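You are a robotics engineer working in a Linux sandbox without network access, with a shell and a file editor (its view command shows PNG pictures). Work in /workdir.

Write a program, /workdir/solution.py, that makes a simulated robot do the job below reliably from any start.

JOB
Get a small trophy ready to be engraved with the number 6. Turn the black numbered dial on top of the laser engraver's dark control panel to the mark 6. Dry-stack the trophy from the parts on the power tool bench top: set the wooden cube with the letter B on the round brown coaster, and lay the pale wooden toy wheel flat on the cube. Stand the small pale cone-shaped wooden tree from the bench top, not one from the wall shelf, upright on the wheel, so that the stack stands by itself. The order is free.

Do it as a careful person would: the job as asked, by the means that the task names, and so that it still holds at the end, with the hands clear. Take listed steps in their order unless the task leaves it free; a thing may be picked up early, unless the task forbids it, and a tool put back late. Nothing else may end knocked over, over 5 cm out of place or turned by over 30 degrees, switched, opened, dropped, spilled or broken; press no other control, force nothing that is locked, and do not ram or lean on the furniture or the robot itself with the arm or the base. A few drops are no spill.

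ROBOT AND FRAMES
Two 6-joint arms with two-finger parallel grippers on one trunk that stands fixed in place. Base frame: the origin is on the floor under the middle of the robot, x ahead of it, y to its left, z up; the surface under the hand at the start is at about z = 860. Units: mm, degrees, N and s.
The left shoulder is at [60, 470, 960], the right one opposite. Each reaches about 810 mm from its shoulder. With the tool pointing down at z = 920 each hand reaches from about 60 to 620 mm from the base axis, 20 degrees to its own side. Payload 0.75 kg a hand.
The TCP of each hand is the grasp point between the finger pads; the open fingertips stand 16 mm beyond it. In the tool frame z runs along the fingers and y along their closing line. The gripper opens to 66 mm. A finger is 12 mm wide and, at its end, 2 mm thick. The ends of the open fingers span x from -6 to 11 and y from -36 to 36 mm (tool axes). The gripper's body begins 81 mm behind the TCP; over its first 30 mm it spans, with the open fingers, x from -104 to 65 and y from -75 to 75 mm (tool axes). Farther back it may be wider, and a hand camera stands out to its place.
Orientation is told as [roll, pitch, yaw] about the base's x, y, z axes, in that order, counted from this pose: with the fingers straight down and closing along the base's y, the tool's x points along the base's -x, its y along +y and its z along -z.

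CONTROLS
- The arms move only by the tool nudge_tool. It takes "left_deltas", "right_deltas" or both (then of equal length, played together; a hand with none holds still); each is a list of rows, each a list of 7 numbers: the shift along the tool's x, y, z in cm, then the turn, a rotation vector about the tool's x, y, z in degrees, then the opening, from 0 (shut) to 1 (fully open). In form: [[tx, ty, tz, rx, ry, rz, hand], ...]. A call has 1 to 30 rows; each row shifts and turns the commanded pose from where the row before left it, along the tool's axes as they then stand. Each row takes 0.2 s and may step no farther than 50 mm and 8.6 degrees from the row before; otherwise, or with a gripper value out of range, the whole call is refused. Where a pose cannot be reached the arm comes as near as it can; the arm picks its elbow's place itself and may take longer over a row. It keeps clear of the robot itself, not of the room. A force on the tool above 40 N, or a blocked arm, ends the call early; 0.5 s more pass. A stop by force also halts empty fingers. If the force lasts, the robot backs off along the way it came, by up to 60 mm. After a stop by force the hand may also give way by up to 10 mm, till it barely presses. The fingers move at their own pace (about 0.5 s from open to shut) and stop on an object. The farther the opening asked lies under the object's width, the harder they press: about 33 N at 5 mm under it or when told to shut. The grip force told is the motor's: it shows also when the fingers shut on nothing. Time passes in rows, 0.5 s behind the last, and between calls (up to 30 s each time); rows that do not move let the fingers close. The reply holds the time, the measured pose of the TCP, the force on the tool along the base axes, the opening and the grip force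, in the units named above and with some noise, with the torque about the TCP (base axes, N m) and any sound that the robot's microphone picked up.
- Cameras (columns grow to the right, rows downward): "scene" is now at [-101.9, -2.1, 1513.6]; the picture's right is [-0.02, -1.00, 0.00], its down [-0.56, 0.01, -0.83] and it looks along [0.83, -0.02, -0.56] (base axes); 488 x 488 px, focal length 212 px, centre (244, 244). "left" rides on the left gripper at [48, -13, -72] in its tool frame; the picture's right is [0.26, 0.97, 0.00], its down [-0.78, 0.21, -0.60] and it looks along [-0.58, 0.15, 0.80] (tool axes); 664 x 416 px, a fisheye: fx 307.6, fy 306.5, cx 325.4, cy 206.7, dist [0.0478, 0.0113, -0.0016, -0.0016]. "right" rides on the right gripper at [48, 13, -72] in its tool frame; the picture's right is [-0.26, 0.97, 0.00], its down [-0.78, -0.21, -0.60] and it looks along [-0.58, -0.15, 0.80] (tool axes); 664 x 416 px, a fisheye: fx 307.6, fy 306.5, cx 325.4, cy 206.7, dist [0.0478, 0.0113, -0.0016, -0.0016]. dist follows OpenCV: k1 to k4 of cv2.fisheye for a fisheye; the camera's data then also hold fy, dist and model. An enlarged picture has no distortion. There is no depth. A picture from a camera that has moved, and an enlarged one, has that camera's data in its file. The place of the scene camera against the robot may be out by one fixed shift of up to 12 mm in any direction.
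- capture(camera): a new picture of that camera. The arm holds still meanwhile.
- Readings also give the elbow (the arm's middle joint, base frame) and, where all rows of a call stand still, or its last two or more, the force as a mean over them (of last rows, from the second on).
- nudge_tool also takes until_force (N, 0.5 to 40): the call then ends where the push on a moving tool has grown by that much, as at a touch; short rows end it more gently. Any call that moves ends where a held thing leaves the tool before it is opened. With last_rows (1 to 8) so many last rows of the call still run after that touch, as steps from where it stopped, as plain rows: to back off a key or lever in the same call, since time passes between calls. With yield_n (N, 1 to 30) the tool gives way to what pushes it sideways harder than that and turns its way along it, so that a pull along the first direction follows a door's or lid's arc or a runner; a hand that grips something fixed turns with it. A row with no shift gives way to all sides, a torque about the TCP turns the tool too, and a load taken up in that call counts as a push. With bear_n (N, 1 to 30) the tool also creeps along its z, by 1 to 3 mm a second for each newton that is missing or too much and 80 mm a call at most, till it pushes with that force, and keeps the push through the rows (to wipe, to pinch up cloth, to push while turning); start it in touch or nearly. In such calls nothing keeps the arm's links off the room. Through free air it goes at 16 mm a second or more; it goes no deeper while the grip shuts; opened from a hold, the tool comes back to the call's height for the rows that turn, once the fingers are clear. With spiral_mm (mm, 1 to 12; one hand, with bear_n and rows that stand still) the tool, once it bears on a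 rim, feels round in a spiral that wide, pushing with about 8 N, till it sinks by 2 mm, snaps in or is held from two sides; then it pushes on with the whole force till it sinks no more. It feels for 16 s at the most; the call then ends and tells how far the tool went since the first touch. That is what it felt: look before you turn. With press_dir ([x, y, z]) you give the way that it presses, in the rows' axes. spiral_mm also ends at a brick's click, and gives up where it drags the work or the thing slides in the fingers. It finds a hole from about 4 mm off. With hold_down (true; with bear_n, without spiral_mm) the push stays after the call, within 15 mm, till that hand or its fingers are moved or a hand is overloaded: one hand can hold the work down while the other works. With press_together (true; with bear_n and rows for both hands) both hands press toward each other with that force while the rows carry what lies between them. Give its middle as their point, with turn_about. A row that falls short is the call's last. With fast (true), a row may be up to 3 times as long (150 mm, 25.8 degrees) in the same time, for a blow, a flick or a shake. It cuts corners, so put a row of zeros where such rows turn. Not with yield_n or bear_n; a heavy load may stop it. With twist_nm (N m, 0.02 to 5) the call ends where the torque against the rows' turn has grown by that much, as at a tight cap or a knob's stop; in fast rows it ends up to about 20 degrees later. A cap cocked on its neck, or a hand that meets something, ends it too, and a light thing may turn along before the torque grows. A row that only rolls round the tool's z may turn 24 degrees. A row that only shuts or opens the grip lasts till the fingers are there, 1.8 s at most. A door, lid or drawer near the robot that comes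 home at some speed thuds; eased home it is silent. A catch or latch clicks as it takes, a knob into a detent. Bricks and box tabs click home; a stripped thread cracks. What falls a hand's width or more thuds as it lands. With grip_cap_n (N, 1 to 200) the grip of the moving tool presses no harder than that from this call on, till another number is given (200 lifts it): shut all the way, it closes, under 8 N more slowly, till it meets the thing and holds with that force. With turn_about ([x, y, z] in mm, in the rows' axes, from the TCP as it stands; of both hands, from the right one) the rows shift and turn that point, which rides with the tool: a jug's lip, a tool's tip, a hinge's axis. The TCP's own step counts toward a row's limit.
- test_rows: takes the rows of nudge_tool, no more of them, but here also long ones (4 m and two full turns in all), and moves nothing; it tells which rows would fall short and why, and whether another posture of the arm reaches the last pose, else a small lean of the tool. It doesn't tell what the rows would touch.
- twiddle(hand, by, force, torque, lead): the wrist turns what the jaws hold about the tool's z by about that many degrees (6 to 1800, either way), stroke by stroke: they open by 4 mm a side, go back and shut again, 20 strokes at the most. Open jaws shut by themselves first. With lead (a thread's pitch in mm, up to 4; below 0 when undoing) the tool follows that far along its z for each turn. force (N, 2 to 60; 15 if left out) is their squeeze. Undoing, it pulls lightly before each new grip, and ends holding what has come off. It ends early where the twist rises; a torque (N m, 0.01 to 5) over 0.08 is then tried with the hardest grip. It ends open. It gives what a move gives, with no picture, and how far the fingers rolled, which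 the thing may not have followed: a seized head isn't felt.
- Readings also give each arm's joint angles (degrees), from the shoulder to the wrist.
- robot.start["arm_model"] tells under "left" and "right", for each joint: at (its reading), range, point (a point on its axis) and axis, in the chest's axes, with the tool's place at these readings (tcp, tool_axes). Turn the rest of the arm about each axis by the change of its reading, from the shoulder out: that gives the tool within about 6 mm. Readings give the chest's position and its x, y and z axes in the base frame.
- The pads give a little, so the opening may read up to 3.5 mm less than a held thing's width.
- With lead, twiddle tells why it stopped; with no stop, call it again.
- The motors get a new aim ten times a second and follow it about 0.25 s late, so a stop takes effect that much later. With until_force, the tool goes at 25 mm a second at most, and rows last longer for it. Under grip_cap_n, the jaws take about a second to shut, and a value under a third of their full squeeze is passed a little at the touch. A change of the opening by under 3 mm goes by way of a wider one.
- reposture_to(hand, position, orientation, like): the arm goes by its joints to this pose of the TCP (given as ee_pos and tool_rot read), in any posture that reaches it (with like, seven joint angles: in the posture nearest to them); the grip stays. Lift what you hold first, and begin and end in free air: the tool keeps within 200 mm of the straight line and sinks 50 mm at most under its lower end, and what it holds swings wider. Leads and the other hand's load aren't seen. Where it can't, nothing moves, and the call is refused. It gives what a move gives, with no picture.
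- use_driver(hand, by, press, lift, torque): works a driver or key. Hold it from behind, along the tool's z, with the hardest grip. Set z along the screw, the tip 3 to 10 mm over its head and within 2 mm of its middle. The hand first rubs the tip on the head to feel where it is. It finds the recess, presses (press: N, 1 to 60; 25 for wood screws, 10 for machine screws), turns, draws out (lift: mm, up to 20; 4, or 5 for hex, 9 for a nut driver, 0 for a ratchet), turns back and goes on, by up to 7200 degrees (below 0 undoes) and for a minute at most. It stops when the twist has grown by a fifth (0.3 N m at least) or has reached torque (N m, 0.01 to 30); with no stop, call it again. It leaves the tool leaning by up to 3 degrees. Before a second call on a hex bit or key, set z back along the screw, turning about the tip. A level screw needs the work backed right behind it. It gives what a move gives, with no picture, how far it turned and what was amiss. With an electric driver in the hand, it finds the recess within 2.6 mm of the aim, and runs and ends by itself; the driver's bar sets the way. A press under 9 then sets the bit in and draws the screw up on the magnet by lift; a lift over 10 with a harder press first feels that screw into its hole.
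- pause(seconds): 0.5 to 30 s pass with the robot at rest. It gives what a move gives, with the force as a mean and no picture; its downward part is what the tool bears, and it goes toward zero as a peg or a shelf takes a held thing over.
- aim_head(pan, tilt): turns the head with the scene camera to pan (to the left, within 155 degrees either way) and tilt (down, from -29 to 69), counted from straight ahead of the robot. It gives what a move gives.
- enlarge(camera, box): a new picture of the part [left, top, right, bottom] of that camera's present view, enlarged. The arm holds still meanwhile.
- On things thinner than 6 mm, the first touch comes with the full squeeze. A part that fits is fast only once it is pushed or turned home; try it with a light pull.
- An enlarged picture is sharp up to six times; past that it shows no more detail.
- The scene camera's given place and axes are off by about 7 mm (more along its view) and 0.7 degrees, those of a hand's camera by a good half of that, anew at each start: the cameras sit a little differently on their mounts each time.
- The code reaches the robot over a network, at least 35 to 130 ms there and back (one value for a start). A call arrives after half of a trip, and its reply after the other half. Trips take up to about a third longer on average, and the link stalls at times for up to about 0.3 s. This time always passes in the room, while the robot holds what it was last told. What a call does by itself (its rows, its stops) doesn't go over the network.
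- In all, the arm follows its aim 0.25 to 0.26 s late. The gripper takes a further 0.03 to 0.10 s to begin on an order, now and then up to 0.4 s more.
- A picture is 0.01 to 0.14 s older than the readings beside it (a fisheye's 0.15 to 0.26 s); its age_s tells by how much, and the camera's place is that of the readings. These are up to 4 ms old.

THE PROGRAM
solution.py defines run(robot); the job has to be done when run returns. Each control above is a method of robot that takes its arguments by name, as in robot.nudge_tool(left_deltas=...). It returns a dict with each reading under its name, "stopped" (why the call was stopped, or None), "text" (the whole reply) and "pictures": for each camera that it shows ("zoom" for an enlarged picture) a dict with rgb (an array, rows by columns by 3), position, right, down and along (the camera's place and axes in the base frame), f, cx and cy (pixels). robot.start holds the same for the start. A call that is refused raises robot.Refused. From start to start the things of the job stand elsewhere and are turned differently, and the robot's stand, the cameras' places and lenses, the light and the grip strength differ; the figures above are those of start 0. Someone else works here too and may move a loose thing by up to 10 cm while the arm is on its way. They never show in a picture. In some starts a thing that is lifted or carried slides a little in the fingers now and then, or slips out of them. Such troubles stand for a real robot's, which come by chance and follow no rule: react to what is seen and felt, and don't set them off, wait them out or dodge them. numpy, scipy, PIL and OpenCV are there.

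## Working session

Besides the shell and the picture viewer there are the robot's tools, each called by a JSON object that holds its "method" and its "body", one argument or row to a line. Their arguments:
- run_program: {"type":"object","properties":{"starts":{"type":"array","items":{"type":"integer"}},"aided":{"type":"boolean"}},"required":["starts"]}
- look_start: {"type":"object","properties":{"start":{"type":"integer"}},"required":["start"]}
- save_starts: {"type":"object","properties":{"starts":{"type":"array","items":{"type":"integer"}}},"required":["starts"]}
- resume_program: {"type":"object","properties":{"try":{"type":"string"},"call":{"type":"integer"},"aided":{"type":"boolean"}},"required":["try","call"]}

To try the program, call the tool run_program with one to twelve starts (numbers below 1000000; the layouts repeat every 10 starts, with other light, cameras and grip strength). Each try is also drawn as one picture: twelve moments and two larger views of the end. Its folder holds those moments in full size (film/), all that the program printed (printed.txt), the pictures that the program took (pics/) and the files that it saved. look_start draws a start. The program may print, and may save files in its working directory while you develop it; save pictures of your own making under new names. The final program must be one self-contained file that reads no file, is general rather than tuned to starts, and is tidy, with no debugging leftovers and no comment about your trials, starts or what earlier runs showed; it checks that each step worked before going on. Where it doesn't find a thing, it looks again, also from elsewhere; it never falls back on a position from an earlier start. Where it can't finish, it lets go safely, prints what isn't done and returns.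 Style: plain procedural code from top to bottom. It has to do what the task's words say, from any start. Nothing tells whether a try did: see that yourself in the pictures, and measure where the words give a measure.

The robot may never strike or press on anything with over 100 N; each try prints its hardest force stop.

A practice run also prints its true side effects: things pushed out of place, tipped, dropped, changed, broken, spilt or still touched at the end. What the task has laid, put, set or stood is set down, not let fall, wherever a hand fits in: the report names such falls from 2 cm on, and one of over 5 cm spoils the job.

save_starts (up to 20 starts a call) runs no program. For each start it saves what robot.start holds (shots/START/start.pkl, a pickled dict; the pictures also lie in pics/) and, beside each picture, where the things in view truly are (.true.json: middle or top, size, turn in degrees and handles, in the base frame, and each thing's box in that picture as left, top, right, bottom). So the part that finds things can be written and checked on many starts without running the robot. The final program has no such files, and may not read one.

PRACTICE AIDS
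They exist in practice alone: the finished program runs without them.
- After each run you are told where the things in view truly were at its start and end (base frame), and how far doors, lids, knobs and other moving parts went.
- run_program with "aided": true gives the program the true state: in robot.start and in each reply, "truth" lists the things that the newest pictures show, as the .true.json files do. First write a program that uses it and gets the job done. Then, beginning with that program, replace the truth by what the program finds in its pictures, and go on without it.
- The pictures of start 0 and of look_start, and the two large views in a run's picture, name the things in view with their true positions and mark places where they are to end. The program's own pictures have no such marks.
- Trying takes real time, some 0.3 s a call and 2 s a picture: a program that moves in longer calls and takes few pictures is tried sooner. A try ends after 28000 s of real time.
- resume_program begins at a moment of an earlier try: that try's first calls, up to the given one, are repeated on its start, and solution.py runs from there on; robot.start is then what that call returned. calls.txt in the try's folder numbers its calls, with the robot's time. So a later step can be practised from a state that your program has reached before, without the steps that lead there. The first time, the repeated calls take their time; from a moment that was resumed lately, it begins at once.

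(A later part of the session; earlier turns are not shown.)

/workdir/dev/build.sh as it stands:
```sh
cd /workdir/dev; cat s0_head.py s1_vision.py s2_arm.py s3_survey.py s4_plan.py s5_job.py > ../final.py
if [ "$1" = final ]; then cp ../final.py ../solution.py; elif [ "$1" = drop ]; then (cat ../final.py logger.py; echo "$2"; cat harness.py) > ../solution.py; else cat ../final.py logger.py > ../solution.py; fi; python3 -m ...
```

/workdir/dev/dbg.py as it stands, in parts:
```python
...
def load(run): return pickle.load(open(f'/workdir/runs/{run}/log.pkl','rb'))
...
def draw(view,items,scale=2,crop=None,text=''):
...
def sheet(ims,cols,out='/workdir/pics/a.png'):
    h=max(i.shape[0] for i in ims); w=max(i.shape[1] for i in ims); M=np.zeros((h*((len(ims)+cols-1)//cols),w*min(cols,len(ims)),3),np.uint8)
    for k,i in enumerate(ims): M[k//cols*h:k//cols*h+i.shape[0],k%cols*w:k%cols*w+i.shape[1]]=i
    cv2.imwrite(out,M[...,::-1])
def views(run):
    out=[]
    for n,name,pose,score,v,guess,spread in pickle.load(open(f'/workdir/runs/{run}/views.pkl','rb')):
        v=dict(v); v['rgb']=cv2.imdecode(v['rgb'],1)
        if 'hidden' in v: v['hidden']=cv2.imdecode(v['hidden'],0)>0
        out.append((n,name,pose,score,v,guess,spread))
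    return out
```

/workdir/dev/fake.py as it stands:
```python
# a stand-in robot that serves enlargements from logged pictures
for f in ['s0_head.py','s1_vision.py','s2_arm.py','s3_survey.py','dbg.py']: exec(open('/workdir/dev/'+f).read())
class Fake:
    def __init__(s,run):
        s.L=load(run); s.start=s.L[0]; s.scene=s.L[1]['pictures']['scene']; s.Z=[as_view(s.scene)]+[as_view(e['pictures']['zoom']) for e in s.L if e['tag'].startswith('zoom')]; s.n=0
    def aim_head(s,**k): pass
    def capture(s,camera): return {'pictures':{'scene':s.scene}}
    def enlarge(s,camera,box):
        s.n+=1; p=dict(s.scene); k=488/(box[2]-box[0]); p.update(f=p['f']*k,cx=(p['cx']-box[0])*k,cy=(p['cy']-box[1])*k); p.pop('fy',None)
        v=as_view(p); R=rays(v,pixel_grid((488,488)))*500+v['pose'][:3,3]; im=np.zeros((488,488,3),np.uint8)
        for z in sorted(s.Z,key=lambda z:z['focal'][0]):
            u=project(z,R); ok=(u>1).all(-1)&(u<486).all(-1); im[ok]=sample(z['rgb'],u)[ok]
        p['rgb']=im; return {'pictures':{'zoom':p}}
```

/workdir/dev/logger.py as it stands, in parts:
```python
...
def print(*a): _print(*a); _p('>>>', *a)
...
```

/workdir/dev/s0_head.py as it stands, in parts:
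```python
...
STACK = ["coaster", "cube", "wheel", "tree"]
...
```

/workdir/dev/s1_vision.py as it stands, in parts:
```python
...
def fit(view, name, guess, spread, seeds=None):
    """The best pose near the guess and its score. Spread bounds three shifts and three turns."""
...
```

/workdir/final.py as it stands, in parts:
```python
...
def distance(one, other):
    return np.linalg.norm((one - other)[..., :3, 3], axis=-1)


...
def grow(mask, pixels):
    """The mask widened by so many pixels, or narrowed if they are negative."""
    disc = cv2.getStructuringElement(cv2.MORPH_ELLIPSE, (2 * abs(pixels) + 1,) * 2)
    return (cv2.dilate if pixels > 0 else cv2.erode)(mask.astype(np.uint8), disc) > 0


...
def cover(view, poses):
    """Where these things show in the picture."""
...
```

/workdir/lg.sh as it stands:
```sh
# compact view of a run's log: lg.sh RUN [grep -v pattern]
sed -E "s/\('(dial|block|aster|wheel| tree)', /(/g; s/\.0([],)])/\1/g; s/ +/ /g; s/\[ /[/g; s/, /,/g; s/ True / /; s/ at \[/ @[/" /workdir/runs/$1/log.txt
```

{"method": "run_program", "body": {
  "starts": [0]
}}

```text
start 0: the program ran to its end; ended at 8 s after 4 calls; force stops 1, the hardest at 40 N; side effects: none; picture: runs/016_start0/film.png
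truly, at the start (base frame, mm): laser engraver numeral dial middle [560.0, 130.0, 1064.0], turned to 90.0 degrees (shut 0.0, open 270.0); letter block middle [371.0, 67.0, 880.0], turned -112.0 degrees; coaster middle [451.0, -79.0, 867.0], turned -107.0 degrees; toy wheel middle [350.0, -100.0, 867.0], turned 90.0 degrees; turned tree middle [380.0, -220.0, 911.0], turned 90.0 degrees; laser engraver lid middle [546.0, 400.0, 1041.0], turned to -0.0 degrees (shut 0.0, open 92.0); battery pack release button middle [385.0, -395.0, 882.0], turned to -0.0 degrees (shut 0.0, open 12.0); battery pack middle [440.0, -400.0, 886.0], turned -95.0 degrees; battery pack middle [468.0, -580.0, 897.0], turned -139.0 degrees; laser engraver mode dial middle [386.0, 130.0, 960.0], turned to -0.0 degrees (shut 0.0, open 90.0); cordless drill middle [580.0, -610.0, 897.0], turned -83.0 degrees; cordless drill trigger middle [588.0, -613.0, 897.0], slid to -0.0 (shut 0.0, open 8.0)
truly, at the end (base frame, mm): laser engraver numeral dial middle [560.0, 130.0, 1064.0], turned to 90.0 degrees (shut 0.0, open 270.0); letter block middle [371.0, 67.0, 880.0], turned -112.0 degrees; coaster middle [451.0, -79.0, 867.0], turned -107.0 degrees; toy wheel middle [350.0, -100.0, 867.0], turned 90.0 degrees; turned tree middle [380.0, -220.0, 911.0], turned 90.0 degrees; battery charger plug middle [878.0, -350.0, 1020.0], turned -90.0 degrees; battery charger cord middle [838.0, -333.0, 898.0]; cordless drill middle [580.0, -610.0, 897.0], turned -83.0 degrees; laser engraver lid middle [546.0, 400.0, 1041.0], turned to -0.0 degrees (shut 0.0, open 92.0); dowels drawer middle [808.0, -512.0, 1327.0], slid to 0.0 (shut 0.0, open 110.0); m8 bolts drawer middle [808.0, -387.0, 1327.0],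 slid to 0.0 (shut 0.0, open 110.0); battery charger middle [690.0, -230.0, 888.0], turned -90.0 degrees; hinges drawer middle [808.0, -637.0, 1327.0], slid to -0.0 (shut 0.0, open 110.0); m8 nuts drawer middle [808.0, -262.0, 1327.0], slid to 0.0 (shut 0.0, open 110.0); light pulls drawer middle [808.0, -512.0, 1402.0], slid to 0.0 (shut 0.0, open 110.0); wheels drawer middle [808.0, -387.0, 1402.0], slid to 0.0 (shut 0.0, open 110.0)
truly, parts that move: laser engraver numeral dial turns from 0 (shut) to 270 (open) degrees: 90 at the start, 90 to 90 on the way, 90 at the end; laser engraver lid turns from 0 (shut) to 92 (open) degrees: -0 at the start, -0 to -0 on the way, -0 at the end; battery pack release button turns from 0 (shut) to 12 (open) degrees: -0 at the start, -0 to -0 on the way, -0 at the end; laser engraver mode dial turns from 0 (shut) to 90 (open) degrees: -0 at the start, -0 to -0 on the way, -0 at the end; cordless drill trigger slides from 0 (shut) to 8 (open) mm: -0 at the start, -0 to -0 on the way, -0 at the end; power tool bench third upper drawer slides from 0 (shut) to 336 (open) mm: 0 at the start, 0 to 0 on the way, 0 at the end; dowels drawer slides from 0 (shut) to 110 (open) mm: 0 at the start, 0 to 0 on the way, 0 at the end; m8 bolts drawer slides from 0 (shut) to 110 (open) mm: 0 at the start, 0 to 0 on the way, 0 at the end
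bow: [18.0, 470.0, 1263.0]
right_ee_pos: [804.3, -474.5, 1086.3]
right_tool_rot: [-0.1, -63.5, -0.1]
right_wrist_force: [-17.3, -0.5, -2.8]
right_ft_torque: [0.08, -0.32, 0.02]
right_grip_width: 66.1
right_grip_force: 0.0
right_joint angle

{'stopped': None, 'clock': 6.8, 'right_ee_pos': [800.8, -475.0, 1047.5], 'right_tool_rot': [0.0, -59.6, -0.3], 'right_wrist_force': [39.0, -1.6, 5.2], 'right_ft_torque': [-0.01, 0.31, 0.04], 'right_grip_width': 66.1, 'right_grip_force': 0.1, 'right_joint angles': [-0.4, 52.1, 0.0, 28.1, 0.1, 40.3, -0.1], 'right_elbow': [332.9, -472.0, 1098.0], "right joints allow a turn about the tool's z of": [170.0, -170.0], 'head pan, tilt': [-1.1, 34.3]}
clock: 6.8
left_ee_pos: [300.4, 469.9, 1157.7]
left_tool_rot: [0.0, 0.5, 0.2]
left_wrist_force: [-0.4, 0.3, -0.8]
left_ft_torque: [0.01, -0.15, -0.06]
left_grip_width: 66.1
left_grip_force: 0.1
left_joint angles: [0.0, -19.2, 0.0, 90.8, 0.0, 108.9, 0.2]
left_elbow: [18.0, 470.0, 1263.0]
right_ee_pos: [800.8, -475.0, 1047.5]
right_tool_rot: [0.0, -59.6, -0.3]
right_wrist_force: [39.0, -1.6, 5.2]
right_ft_torque: [-0.01, 0.31, 0.04]
right_grip_width: 66.1
right_grip_force: 0.1
right_joint angles: 

{'stopped': 'stopped in row 1 (right hand): the force on the tool passed its limit at 40 N (the readings are from after the stop); the commanded pose is now the measured one', 'clock': 7.5, 'right_ee_pos': [799.9, -475.1, 1058.0], 'right_tool_rot': [0.7, -60.5, -1.2], 'right_wrist_force': [7.6, -0.7, 4.4], 'right_ft_torque': [0.04, 0.08, 0.04], 'right_grip_width': 66.1, 'right_grip_force': 0.0, 'right_joint angles': [-0.4, 51.1, 0.0, 28.5, 0.0, 39.9, 0.3], 'right_elbow': [331.1, -472.1, 1102.0], "right joints allow a turn about the tool's z of": [170.0, -170.0], 'head pan, tilt': [-1.1, 34.3], 'stops so far':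 '1, the hardest at 40 N', 'stopped in row 1 (right hand)': 'the force on the tool passed its limit at 40 N (the readings are from after the stop); the commanded pose is now the measured one'}
clock: 7.5
left_ee_pos: [300.4, 469.9, 1157.7]
left_tool_rot: [0.0, 0.5, 0.2]
left_wrist_force: [-0.1, 0.1, -1.1]
left_ft_torque: [-0.04, -0.14, -0.01]
left_grip_width: 66.1
left_grip_force: 0.0
left_joint angles: [0.0, -19.2, 0.0, 90.8, 0.0, 108.9, 0.2]
left_elbow: [18.0, 470.0, 1263.0]
right_ee_pos: [799.9, -475.1, 1058.0]
right_tool_rot: [0.7, -60.5, -1.2]
right_wrist_force: [7.6, -0.7, 4.4]
right_ft_torque: [0.04, 0.08, 0.04]
right_grip_width: 66.1
right_grip_force: 0.0
right_joint angles: [
```

```bash
cd /workdir && sh dev/build.sh; grep "^{" runs/016_start0/printed.txt | head -2 | cut -c1-1100; cat runs/016_start0/calls.txt
```

```text
{'stopped': None, 'clock': 2.2, 'right_ee_pos': [300.8, -470.2, 1159.2], 'right_tool_rot': [-0.6, -63.2, 0.4], 'right_wrist_force': [4.7, 1.2, 10.2], 'right_ft_torque': [-0.12, 0.31, -0.01], 'right_grip_width': 66.1, 'right_grip_force': 0.1, 'right_joint angles': [0.7, -58.8, 0.0, 132.8, -1.3, 42.8, 1.1], 'right_elbow': [-166.0, -473.0, 1166.0], "right joints allow a turn about the tool's z of": [170.0, -170.0], 'head pan, tilt': [-1.1, 34.3]}
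{'stopped': None, 'clock': 6.0, 'right_ee_pos': [804.3, -474.5, 1086.3], 'right_tool_rot': [-0.1, -63.5, -0.1], 'right_wrist_force': [-17.3, -0.5, -2.8], 'right_ft_torque': [0.08, -0.32, 0.02], 'right_grip_width': 66.1, 'right_grip_force': 0.0, 'right_joint angles': [-0.4, 55.3, 0.0, 16.5, 0.3, 44.7, -0.4], 'right_elbow': [340.9, -472.1, 1082.0], 'right hand out of reach, approached as far as the arm can': 'row 15 (row 15: the arm is stretched; short by 13.0 mm and 0.0 degrees)', "right joints allow a turn about the tool's z of": [170.0, -170.0], 'head pan, tilt': [-1.1, 34.3]}
1 2.2 s nudge_tool
2 6.0 s nudge_tool
3 6.8 s nudge_tool
4 7.5 s nudge_tool
```

```bash
cd /workdir && for s in 50 51 58; do echo == $s; sh lg.sh 015_start$s | grep -E "PLAN|SURVEY|>>>|DROP|False|head wheel 0.[3-9]" | cut -c1-190 | tail -22; done
```

```text
== 50
[146 308s] fit head wheel 0.59 [0.1 -0.2 0. ] [-0.8 -0.3 -1. ] @[345.9 -107.9 860. ]
[146 308s] SURVEY [] 2.95 1 (90) ([452,-78,894],90) ([451,-79,867],0) ([350,-100,867],0) ([380,-220,911],0)
[146 308s] PLAN cube left direct from [457.2 -102.7 894. ] [-0.5 0.9 0. ]
[180 388s] fit head wheel 0.57 [-0. 0. 0.] [0. 0. 0.] @[345.8 -107.7 860. ]
[180 388s] fit head wheel 0.57 [-0. 0. 0.] [0. 0. 0.] @[345.8 -107.7 860. ]
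[180 388s] fit head wheel 0.58 [0.1 -0.2 0. ] [-1. -0.2 0.8] @[345.9 -108. 860. ]
[180 388s] SURVEY [] 2.95 2 (90) ([452,-82,894],0) ([452,-79,867],0) ([350,-100,867],0) ([380,-220,911],0)
[180 388s] PLAN wheel right direct from [345.8 -107.7 860. ] [0. 0. 1.]
[192 430s] DROP wheel 40 [408.2 -105. 931.9] [-0. 0. 1.]
[213 446s] fit head wheel 0.42 [-0.2 0.4 0. ] [-0.2 0. 0. ] @[478.2 -386.2 883.7]
[213 446s] fit head wheel 0.42 [-0. 0. 0.] [0. 0. -0.] @[478.4 -386.3 883.5]
[213 446s] SURVEY [] 2.95 2
[213 446s] PLAN wheel right direct from [478.4 -386.3 883.5] [0.5 0.8 0. ]
[219 492s] >>> The wheel is not where it was seen.
[236 505s] fit head wheel 0.35 [-0.4 -3.8 -0.9] [-4.7 -7.8 -5.6] @[673.5 -141.8 882.6]
[238 505s] fit head wheel 0.52 [0.8 -1.3 0. ] [-0.2 0. 0.2] @[376.6 401. 874.8]
[238 505s] fit head wheel 0.52 [0. -0. 0.] [-0. 0. 0.] @[376.7 401.1 874.6]
[238 505s] fit head wheel 0.37 [-0.5 -0.1 0.1] [0.8 1.5 0.5] @[376.2 400.9 874.8]
[238 505s] SURVEY [] 2.95 2 (90) ([452,-82,894],0) ([452,-79,867],0) ([178,49,53],180) ([380,-220,911],0)
[238 505s] PLAN wheel None False from [376.7 401.1 874.6] [0.7 0.2 0.7]
[238 505s] >>> No grip takes the wheel to the stack.
[238 505s] >>> Not done: stack the wheel,stack the tree.
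== 51
[42 66s] fit head wheel 0.56 [0. -0. 0.] [0. 0. 0.] @[343.2 -44.2 860. ]
[42 66s] fit head wheel 0.57 [0.1 0.2 0. ] [0.6 -0.2 -1. ] @[343.2 -44.1 860. ]
[42 66s] SURVEY [] 3.15 1 (90) ([415,-94,880],90) ([458,-7,867],0) ([350,-50,867],0) ([380,-170,911],0)
[42 66s] PLAN cube right (array([324.4,-200.3,880. ]),array([-0.9,-0.4,0. ])) from [403.1 -69.2 880. ] [0.2 -1. 0. ]
[54 117s] >>> The right arm was stopped: stopped in row 18 (right hand): the held thing left the tool; the commanded pose is now the measured one
[55 117s] go r 30 False [305.5 -208.3 913.4] [23. 7.] miss [6. 66.5 64.9] F3 [11. 97.]
[70 131s] fit head wheel 0.56 [0. 0. 0.] [0. 0. 0.] @[343.2 -44.2 860. ]
[70 131s] fit head wheel 0.56 [0. -0. 0.] [0. 0. 0.] @[343.2 -44.2 860. ]
[70 131s] fit head wheel 0.57 [0.1 0.1 0. ] [0.4 -0.3 1. ] @[343.3 -44.1 860. ]
[70 131s] SURVEY [] 3.0 1 (90) ([299,-199,880],90) ([458,-7,867],0) ([350,-50,867],0) ([384,-175,911],0)
[70 131s] PLAN cube right direct from [309. -199.8 880. ] [-0.9 0.4 0. ]
[107 216s] fit head wheel 0.56 [0. 0. 0.] [0. 0. 0.] @[343.2 -44.2 860. ]
[107 216s] fit head wheel 0.56 [-0. 0. 0.] [0. 0. 0.] @[343.2 -44.2 860. ]
[107 216s] fit head wheel 0.56 [0.1 0.2 0. ] [0.7 -0.4 2.1] @[343.3 -44. 860. ]
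[107 216s] SURVEY [] 2.9 2 (90) ([465,-3,894],0) ([458,-7,867],0) ([350,-50,867],0) ([384,-175,911],0)
[107 216s] PLAN wheel left direct from [343.2 -44.2 860. ] [0. 0. 1.]
[122 262s] DROP wheel 63 [416.4 -32.2 945.5] [-0.5 0.4 0.8]
[144 280s] fit head wheel 0.41 [0.9 3.9 0.9] [-6.3 7.8 1.1] @[669.6 -95.7 884.5]
[144 280s] SURVEY [] 2.9 2 (90) ([465,-2,894],0) ([458,-7,867],0) ([222,-990,24],90) ([384,-175,911],0)
[144 280s] PLAN wheel None False from [669.3 -95.7 884.8] [0. 1. -0.1]
[144 280s] >>> No grip takes the wheel to the stack.
[144 280s] >>> Not done: stack the wheel,stack the tree.
== 58
[13 3s] fit head wheel 0.56 [-0.1 0.1 0. ] [0. 0. 0.] @[341.8 8.2 860. ]
[13 3s] fit head wheel 0.56 [0. -0. 0.] [0. 0. 0.] @[341.9 8.2 860. ]
[13 3s] fit head wheel 0.58 [0.2 0. 0. ] [0.3 -0.7 1.6] @[342. 8.2 860. ]
[13 3s] SURVEY [] 3.0 1 (90) ([380,91,880],0) ([511,39,867],0) ([350,0,867],0) ([380,-120,911],0)
[13 3s] PLAN cube right direct from [372.1 99.2 860. ] [0. 0. 1.]
[27 54s] DROP cube 68 [463.3 74. 916.9] [-0.4 -0.4 0.8]
[45 73s] fit head wheel 0.55 [-0.1 0.1 0. ] [0. 0. 0.] @[341.8 8.2 860. ]
[45 73s] fit head wheel 0.55 [-0. -0. 0.] [0. 0. 0.] @[341.8 8.2 860. ]
[45 73s] fit head wheel 0.57 [0.2 0.1 0. ] [0.3 -0.9 -3.2] @[342.1 8.2 860. ]
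[45 73s] SURVEY [] 3.0 1 (90) ([527,117,880],90) ([511,39,867],0) ([350,0,867],0) ([380,-120,911],0)
[45 73s] PLAN cube None False from [499.6 132. 880. ] [1. -0.3 0. ]
[45 73s] >>> No grip takes the cube to the stack.
[45 73s] >>> Not done: stack the cube,stack the wheel,stack the tree.
```

```bash
cd /workdir && for d in runs/0{07,08,09,10,11,12,14,15}_*; do [ -f $d/log.txt ] || continue; n=$(grep -c "held thing left" $d/log.txt); [ $n -gt 0 ] && { echo == $d; sh lg.sh $(basename $d) | grep -v "fit \| arm \[" | grep -B4 -A3 "held thing left" | sed 's/stopped in//; s/the commanded pose is now the measured one//' | cut -c1-170; }; done
```

```text
== runs/011_start34
[107 228s] look w 66.0 (180.5) ([632,149,894],0) ([630,153,867],0) ([629,147,921],0) ([380,-20,911],0)
[108 231s] go l 4 [399. -19.1 896.3] [-52. 36.] miss [-1. -0.2 0.8] F16 [40. 76.]
[110 235s] grip 0 45.6 [398.2 -19.6 897.5] F [0.5,-1,-0.4]
[111 237s] go l 4 [398.2 -19.6 915.5] [-53. 36.] miss [0.3 0.5 -3.3] F9 [39. 75.]
[112 240s] >>> The left arm was stopped:  row 11 (left hand): the held thing left the tool; 
[113 241s] go l 14 False [596.8 91.5 1010.8] [-23. 36.] miss [-71.9 -37.2 -54.7] F14 [41. 62.]
[115 244s] grip 66.0 66.0 [525.2 54. 957.4] F [-2.8,3.6,-2.5]
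[116 247s] go l 8 [495.2 72.4 1006. ] [-32. 36.] miss [1.7 -0.7 0.6] F20 [33. 66.]
== runs/011_start36
[66 143s] look w 66.0 (179.7) ([336,74,880],0) ([524,6,867],0) ([400,-50,867],0) ([430,-170,911],0)
[67 146s] go r 5 [334.5 76.9 893.5] [90. 32.] miss [0.7 -0.5 -0.8] F19 [48. 61.]
[69 150s] grip 0 38.9 [335.7 76.7 893.3] F [-2.8,-4.6,0.2]
[70 152s] go r 4 [335.7 76.7 911.3] [91. 32.] miss [0.1 -0.1 -2.8] F9 [47. 59.]
[71 155s] >>> The right arm was stopped:  row 14 (right hand): the held thing left the tool; 
[72 156s] go r 14 False [558.2 -47.7 939. ] [45. 32.] miss [-47.8 20.5 -12.3] F7 [49. 52.]
[74 159s] grip 66.0 66.0 [509.7 -27.6 926.6] F [-9.6,-8.8,-4.9]
[75 162s] go r 8 [490.8 -51.5 978.2] [51. 31.] miss [-1. 0.9 0.8] F22 [40. 57.]
--
[92 202s] look w 66.0 (179.7) ([432,-6,880],0) ([524,6,867],0) ([400,-50,867],0) ([430,-170,911],0)
[93 205s] go r 5 [430. -2.9 893.9] [82. 32.] miss [0.5 -1.2 -0.2] F17 [46. 65.]
[95 209s] grip 0 38.9 [431. -4.6 893.6] F [1.7,1.9,1.1]
[96 211s] go r 4 [431. -4.6 911.6] [82. 32.] miss [-0.5 -0.6 -2.2] F8 [45. 64.]
[97 215s] >>> The right arm was stopped:  row 15 (right hand): the held thing left the tool; 
[98 216s] go r 12 False [557.5 -48.7 938.9] [45. 32.] miss [-2.2 0.4 1.7] F7 [53. 43.]
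[100 218s] grip 66.0 66.0 [555. -48. 941.] F [0,-0.6,-1.5]
[101 221s] go r 8 [532.6 -70.1 992.1] [45. 32.] miss [-0.2 1.4 1.2] F23 [43. 50.]
== runs/012_start48
[128 270s] look w 65.9 (180.5) ([514,36,894],0) ([511,39,867],0) ([513,34,921],0) ([380,-120,911],0)
[129 274s] go l 4 [357.4 -115.3 896.4] [-60. 36.] miss [-0.8 -1.6 0.7] F21 [59. 42.]
[131 277s] grip 0 45.8 [356.6 -117. 897.4] F [-4.4,10.6,0.7]
[132 279s] go l 4 [356.6 -117. 915.4] [-60. 36.] miss [-0.6 0.9 -5.6] F10 [59. 40.]
[133 283s] >>> The left arm was stopped:  row 13 (left hand): the held thing left the tool; 
[134 284s] go l 10 False [430.1 -1.2 994.6] [-45. 36.] miss [0.5 -0.2 0.1] F21 [42. 54.]
[136 287s] grip 66.0 65.9 [430.7 -1.3 994.8] F [5.3,-7.9,3.9]
[137 290s] go l 8 [405.9 24.2 1043.1] [-45. 36.] miss [-0.9 -0.2 0.2] F22 [33. 59.]
== runs/015_start51
[49 104s] go r 4 [408. -88. 891.9] [104. 6.] miss [-0.5 -0.1 1.3] F8 [46. 59.]
[51 108s] grip 0 39.0 [407.4 -88.2 893. ] F [-0.9,-0.8,0.1]
[52 110s] go r 5 [407.4 -88.2 913. ] [103. 6.] miss [-0.8 -0.9 -5.4] F10 [46. 57.]
[53 110s] look L w 39.0 (90) ([414,-95,895],89) ([458,-7,867],0) ([350,-50,867],0) ([380,-170,911],0)
[54 117s] >>> The right arm was stopped:  row 18 (right hand): the held thing left the tool; 
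[55 117s] go r 30 False [305.5 -208.3 913.4] [23. 7.] miss [6. 66.5 64.9] F3 [11. 97.]
[57 120s] grip 66.0 66.0 [311.2 -142.9 978.6] F [-4.3,-4.8,-4.3]
[58 124s] go r 13 [311.2 -142.9 1078.6] [71. 20.] miss [-0.9 -0.5 -0.8] F10 [9. 81.]
```

```bash
cd /workdir/dev && cat > t13.py <<'E'
exec(open('fake.py').read())
ims=[]
for run,ns in [('015_start55',[138,143,265]),('015_start50',[213,236,238]),('015_start51',[144]),('015_start58',[45])]:
    V=views(run)
    for n in ns:
        c=[v for v in V if (v[0]==n or run.endswith('58') and v[0]>36) and v[1]==('cube' if run.endswith('58') else 'wheel')][-1]
        ims.append(draw(c[4],[(c[1],c[2])],2 if c[4]['dist'] is None else 1,300,'%s %d %.2f'%(run[-2:],n,c[3])))
sheet(ims,4)
E
python3 t13.py
```

```text
(no output)
```

View /workdir/pics/a.png

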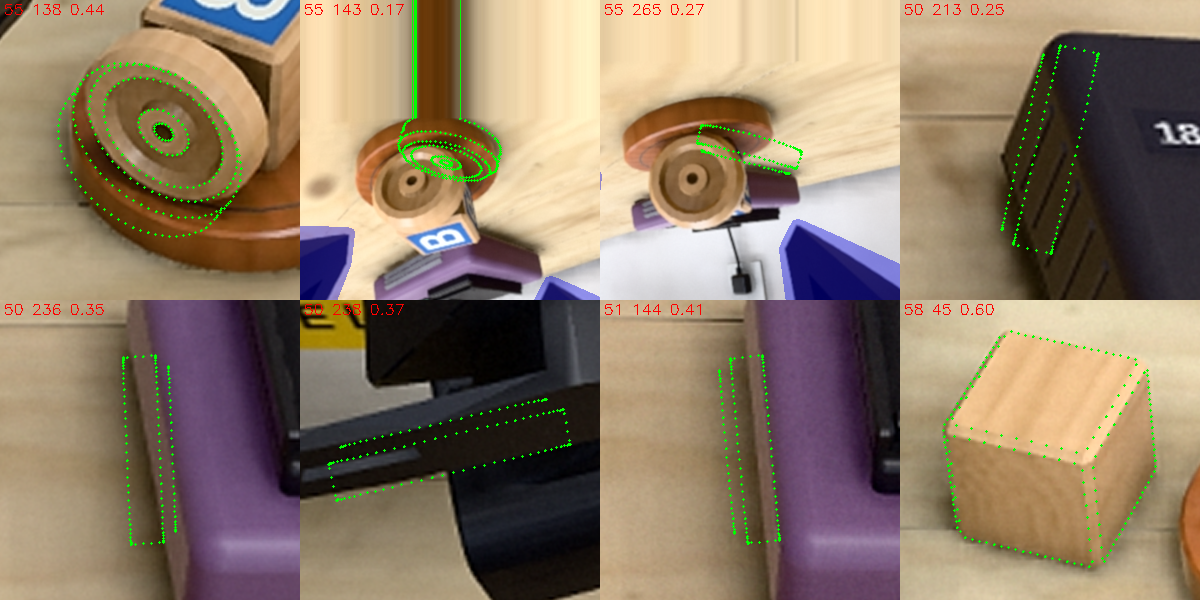

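```bash
cd /workdir/dev && cat > t14.py <<'E'
exec(open('fake.py').read())
W=pickle.load(open('worlds.pkl','rb'))
for s,(w,st) in W.items():
    g=w['ground']; out=[]
    for name in STACK:
        a=grow(cover(g,{name:w['poses'][name]}),-2); b,r,y=g['tint'][a].T
        right=(r>0.03)&(y>-0.15)|(r<-0.5)&(name=='cube')
        out.append('%s %.2f b%s r%s y%s'%(name[:4],right.mean(),np.percentile(b,[10,90]).round(1),np.percentile(r,[20,80]).round(2),np.percentile(y,[10,90]).round(2)))
    print(s,' | '.join(out[1:]))
print(out[0])
E
python3 t14.py; ls /workdir/runs/015_start55/pics | head -30; ls /workdir/runs/015_start55/pics | wc -l; cat t5.py t11.py
```

```text
0 cube 0.48 b[-0.8 -0. ] r[-0.45  0.11] y[-0.6   0.14] | whee 1.00 b[-0.4 -0. ] r[0.09 0.13] y[0.07 0.14] | tree 0.93 b[-0.6 -0. ] r[0.09 0.16] y[0.02 0.27]
2 cube 0.54 b[-0.9 -0.1] r[-0.45  0.14] y[-0.58  0.18] | whee 1.00 b[-0.4 -0. ] r[0.1  0.13] y[0.06 0.18] | tree 0.96 b[-0.6 -0. ] r[0.09 0.14] y[0.01 0.23]
7 cube 0.38 b[-0.6  0.1] r[-0.49  0.02] y[-0.62 -0.  ] | whee 1.00 b[-0.3 -0. ] r[0.1  0.13] y[0.05 0.14] | tree 0.93 b[-0.5 -0. ] r[0.09 0.14] y[0.03 0.21]
11 cube 0.54 b[-0.5  0. ] r[-0.36  0.13] y[-0.57  0.17] | whee 1.00 b[-0.4 -0. ] r[0.09 0.13] y[0.06 0.16] | tree 0.92 b[-0.5 -0. ] r[0.1  0.15] y[0.03 0.22]
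12 cube 0.49 b[-0.9 -0. ] r[-0.38  0.14] y[-0.56  0.18] | whee 1.00 b[-0.4 -0. ] r[0.1  0.12] y[0.05 0.12] | tree 0.96 b[-0.6 -0. ] r[0.09 0.15] y[0.02 0.24]
13 cube 0.70 b[-0.6  0. ] r[-0.33  0.16] y[-0.57  0.25] | whee 1.00 b[-0.4 -0. ] r[0.11 0.13] y[0.07 0.18] | tree 0.93 b[-0.5  0. ] r[0.09 0.15] y[0.03 0.24]
14 cube 0.67 b[-0.5  0.1] r[-0.34  0.15] y[-0.57  0.2 ] | whee 1.00 b[-0.4 -0. ] r[0.11 0.13] y[0.07 0.15] | tree 0.93 b[-0.5 -0. ] r[0.1  0.14] y[0.04 0.19]
15 cube 0.45 b[-0.6  0.1] r[-0.5   0.05] y[-0.62  0.04] | whee 1.00 b[-0.5 -0. ] r[0.1  0.13] y[0.06 0.2 ] | tree 0.92 b[-0.5  0. ] r[0.09 0.14] y[0.02 0.24]
16 cube 0.42 b[-0.6  0.1] r[-0.55  0.02] y[-0.63  0.05] | whee 1.00 b[-0.4 -0. ] r[0.1  0.13] y[0.06 0.18] | tree 0.92 b[-0.5  0. ] r[0.09 0.15] y[0.01 0.25]
17 cube 0.36 b[-0.6  0. ] r[-0.51  0.01] y[-0.62  0.03] | whee 0.99 b[-0.4 -0. ] r[0.06 0.12] y[0.06 0.15] | tree 0.89 b[-0.5 -0. ] r[0.05 0.15] y[0.02 0.2 ]
18 cube 0.69 b[-0.5  0.1] r[-0.32  0.15] y[-0.56  0.2 ] | whee 1.00 b[-0.4 -0. ] r[0.11 0.13] y[0.07 0.17] | tree 0.93 b[-0.5 -0. ] r[0.1  0.14] y[0.03 0.22]
19 cube 0.66 b[-0.5  0.1] r[-0.37  0.13] y[-0.58  0.16] | whee 1.00 b[-0.4 -0. ] r[0.11 0.13] y[0.07 0.18] | tree 0.93 b[-0.5 -0. ] r[0.1  0.15] y[0.04 0.23]
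coas 1.00 b[-0.8 -0.5] r[0.36 0.42] y[0.23 0.52]
000_left.json
000_left.png
000_right.json
000_right.png
000_scene.json
000_scene.png
004_scene.json
004_scene.png
005_zoom.json
005_zoom.png
006_zoom.json
006_zoom.png
007_zoom.json
007_zoom.png
008_zoom.json
008_zoom.png
009_zoom.json
009_zoom.png
011_zoom.json
011_zoom.png
012_zoom.json
012_zoom.png
013_zoom.json
013_zoom.png
015_zoom.json
015_zoom.png
019_right.json
019_right.png
021_right.json
021_right.png
682
exec(open('fake.py').read()); import time,sys
ims=[]; W={}; _f=fit_loose
def fit_loose(v,n,g,c):
    P,sc=_f(v,n,g,c); S.append(f'{n[:2]}{sc:.2f}'+('' if is_upright(P) else 'T')); return P,sc
for s in (0,2,7,11,12,13,14,15,16,17,18,19):
    r=Fake(f'005_start{s}'); w={'stack':[]}; t=time.time(); S=[]; miss=survey(r,w,0); print(s,miss,r.n,'%.1fs'%(time.time()-t),w.get('mark'),[(w['poses'][n]-true_pose(r.start['truth'],n))[:3,3].round(0).astype(int).tolist() for n in TRUE] if not miss else '',*S)
    if miss: continue
    g=w['ground']; g.pop('fields',0); W[s]=(w,{k:v for k,v in r.start.items()})
pickle.dump(W,open('worlds.pkl','wb'))
for f in ['s0_head.py','s1_vision.py','s2_arm.py','s3_survey.py','s4_plan.py','s5_job.py','dbg.py']: exec(open('/workdir/dev/'+f).read())
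rng=np.random.default_rng(0); import collections; E=collections.defaultdict(list)
for r in ['014_start36','014_start52','012_start41','012_start43','012_start48','012_start47']:
    V=views(r); st=pickle.load(open('/workdir/shots/0/start.pkl','rb')); log=open(f'/workdir/runs/{r}/log.txt').read(); last=-1
    for n,name,pose,score,v,guess,spread in V:
        if v['dist'] is None or name not in STACK[1:] or spread[3]!=4 or n==last or score<.4: continue
        last=n; best=None
        for h in('left','right'):
            a=new_arm(st,h); tool=v['pose']@np.linalg.inv(a['camera']); y=abs((np.linalg.inv(tool)@pose@frame((0,0,GRIP_HEIGHT[name])))[1,3])
            if best is None or y<best[0]: best=(y,a,tool)
        _,a,tool=best
        if name=='cube': pose=cube_attitude(v,pose)
        pose=fit(v,name,pose,[3]*6)[0]
        for k in range(3):
            d=rng.uniform(-1,1,3)*(10,14,22); held=frame((d[0],0,d[1]),(0,d[2],0))@np.linalg.inv(tool)@pose
            arm=dict(a,read=tool,part=name,held=held); see_load(v,arm); p=tool@arm['held']
            E[name].append((distance(p,pose),np.degrees(np.arccos(min(1,p[:3,2]@pose[:3,2])))))
for n in E: e=np.array(E[n]); print(n,len(e),'mm',np.percentile(e[:,0],[50,80,90,100]),'deg',np.percentile(e[:,1],[50,80,90,100]))
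```

```bash
cd /workdir/dev && python3 - <<'E'
s=open('t11.py').read()
s=s.replace("E[name].append(","""if distance(p,pose)>5: print(r,n,name,d.round(0),'true %.2f found %.2f'%(fit(v,name,pose,[.1]*6)[1],fit(v,name,p,[.1]*6)[1]),'held',(np.linalg.inv(tool)@pose)[:3,3].round(0),'err',(np.linalg.inv(tool)@p-np.linalg.inv(tool)@pose)[:3,3].round(0))
            E[name].append(""").replace("['014_start36','014_start52','012_start41','012_start43','012_start48','012_start47']","['014_start36','014_start52','012_start41','012_start43','012_start48','015_start50']")
open('t11.py','w').write(s)
E
time python3 t11.py
```

```text
014_start36 73 cube [-6. 10.  2.] true 0.58 found 0.45 held [13.  1. 28.] err [-4.  0.  6.]
014_start36 101 wheel [-8.  5.  6.] true 0.55 found 0.09 held [ 5.  0. 17.] err [-6. -0.  4.]
014_start36 101 wheel [ 2. -3. 22.] true 0.55 found 0.41 held [ 5.  0. 17.] err [-2. -1. -9.]
014_start36 103 wheel [10.  5.  7.] true 0.53 found 0.02 held [ 5.  1. 18.] err [12.  0.  5.]
014_start52 95 cube [-1. 13. -0.] true 0.55 found 0.53 held [ 16. -11.  23.] err [-2.  1.  7.]
014_start52 123 wheel [  9. -11.  10.] true 0.52 found 0.02 held [ 6. -6. 16.] err [ 11.   0. -12.]
014_start52 125 wheel [ 7. 13. 20.] true 0.50 found 0.29 held [ 6. -6. 17.] err [-8. -8. -2.]
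014_start52 125 wheel [-7. 13. 17.] true 0.50 found 0.39 held [ 6. -6. 17.] err [-22.   5.  20.]
012_start41 47 cube [  1.  -7. -11.] true 0.62 found 0.58 held [13. -4. 29.] err [-3.  1.  5.]
012_start41 86 wheel [-10.  -4. -19.] true 0.55 found 0.29 held [ 2. -3. 25.] err [-31.  -9. -18.]
012_start48 101 wheel [ 3. -5.  9.] true 0.54 found 0.34 held [ 8.  1. 21.] err [-27.  -3.   9.]
012_start48 101 wheel [-1.  0. 13.] true 0.54 found 0.40 held [ 8.  1. 21.] err [-36.  -2.  20.]
012_start48 103 wheel [ -8.   2. -13.] true 0.53 found 0.32 held [ 8.  1. 21.] err [-25.  -1. -21.]
012_start48 103 wheel [-6. 13. 13.] true 0.53 found 0.07 held [ 8.  1. 21.] err [-2.  0. 11.]
015_start50 127 cube [-2. 14. 19.] true 0.67 found 0.37 held [ 17. -13.  24.] err [ 1. -3.  8.]
cube 63 mm [0.14 0.52 0.81 8.41] deg [ 0.31  0.79  1.2  12.38]
wheel 33 mm [ 0.24 11.91 29.85 41.2 ] deg [ 0.44 16.59 23.   34.91]
tree 30 mm [0.1  0.16 0.18 0.29] deg [0.   0.33 0.4  0.49]
real	1m12.317s
user	1m10.726s
sys	0m1.287s
```

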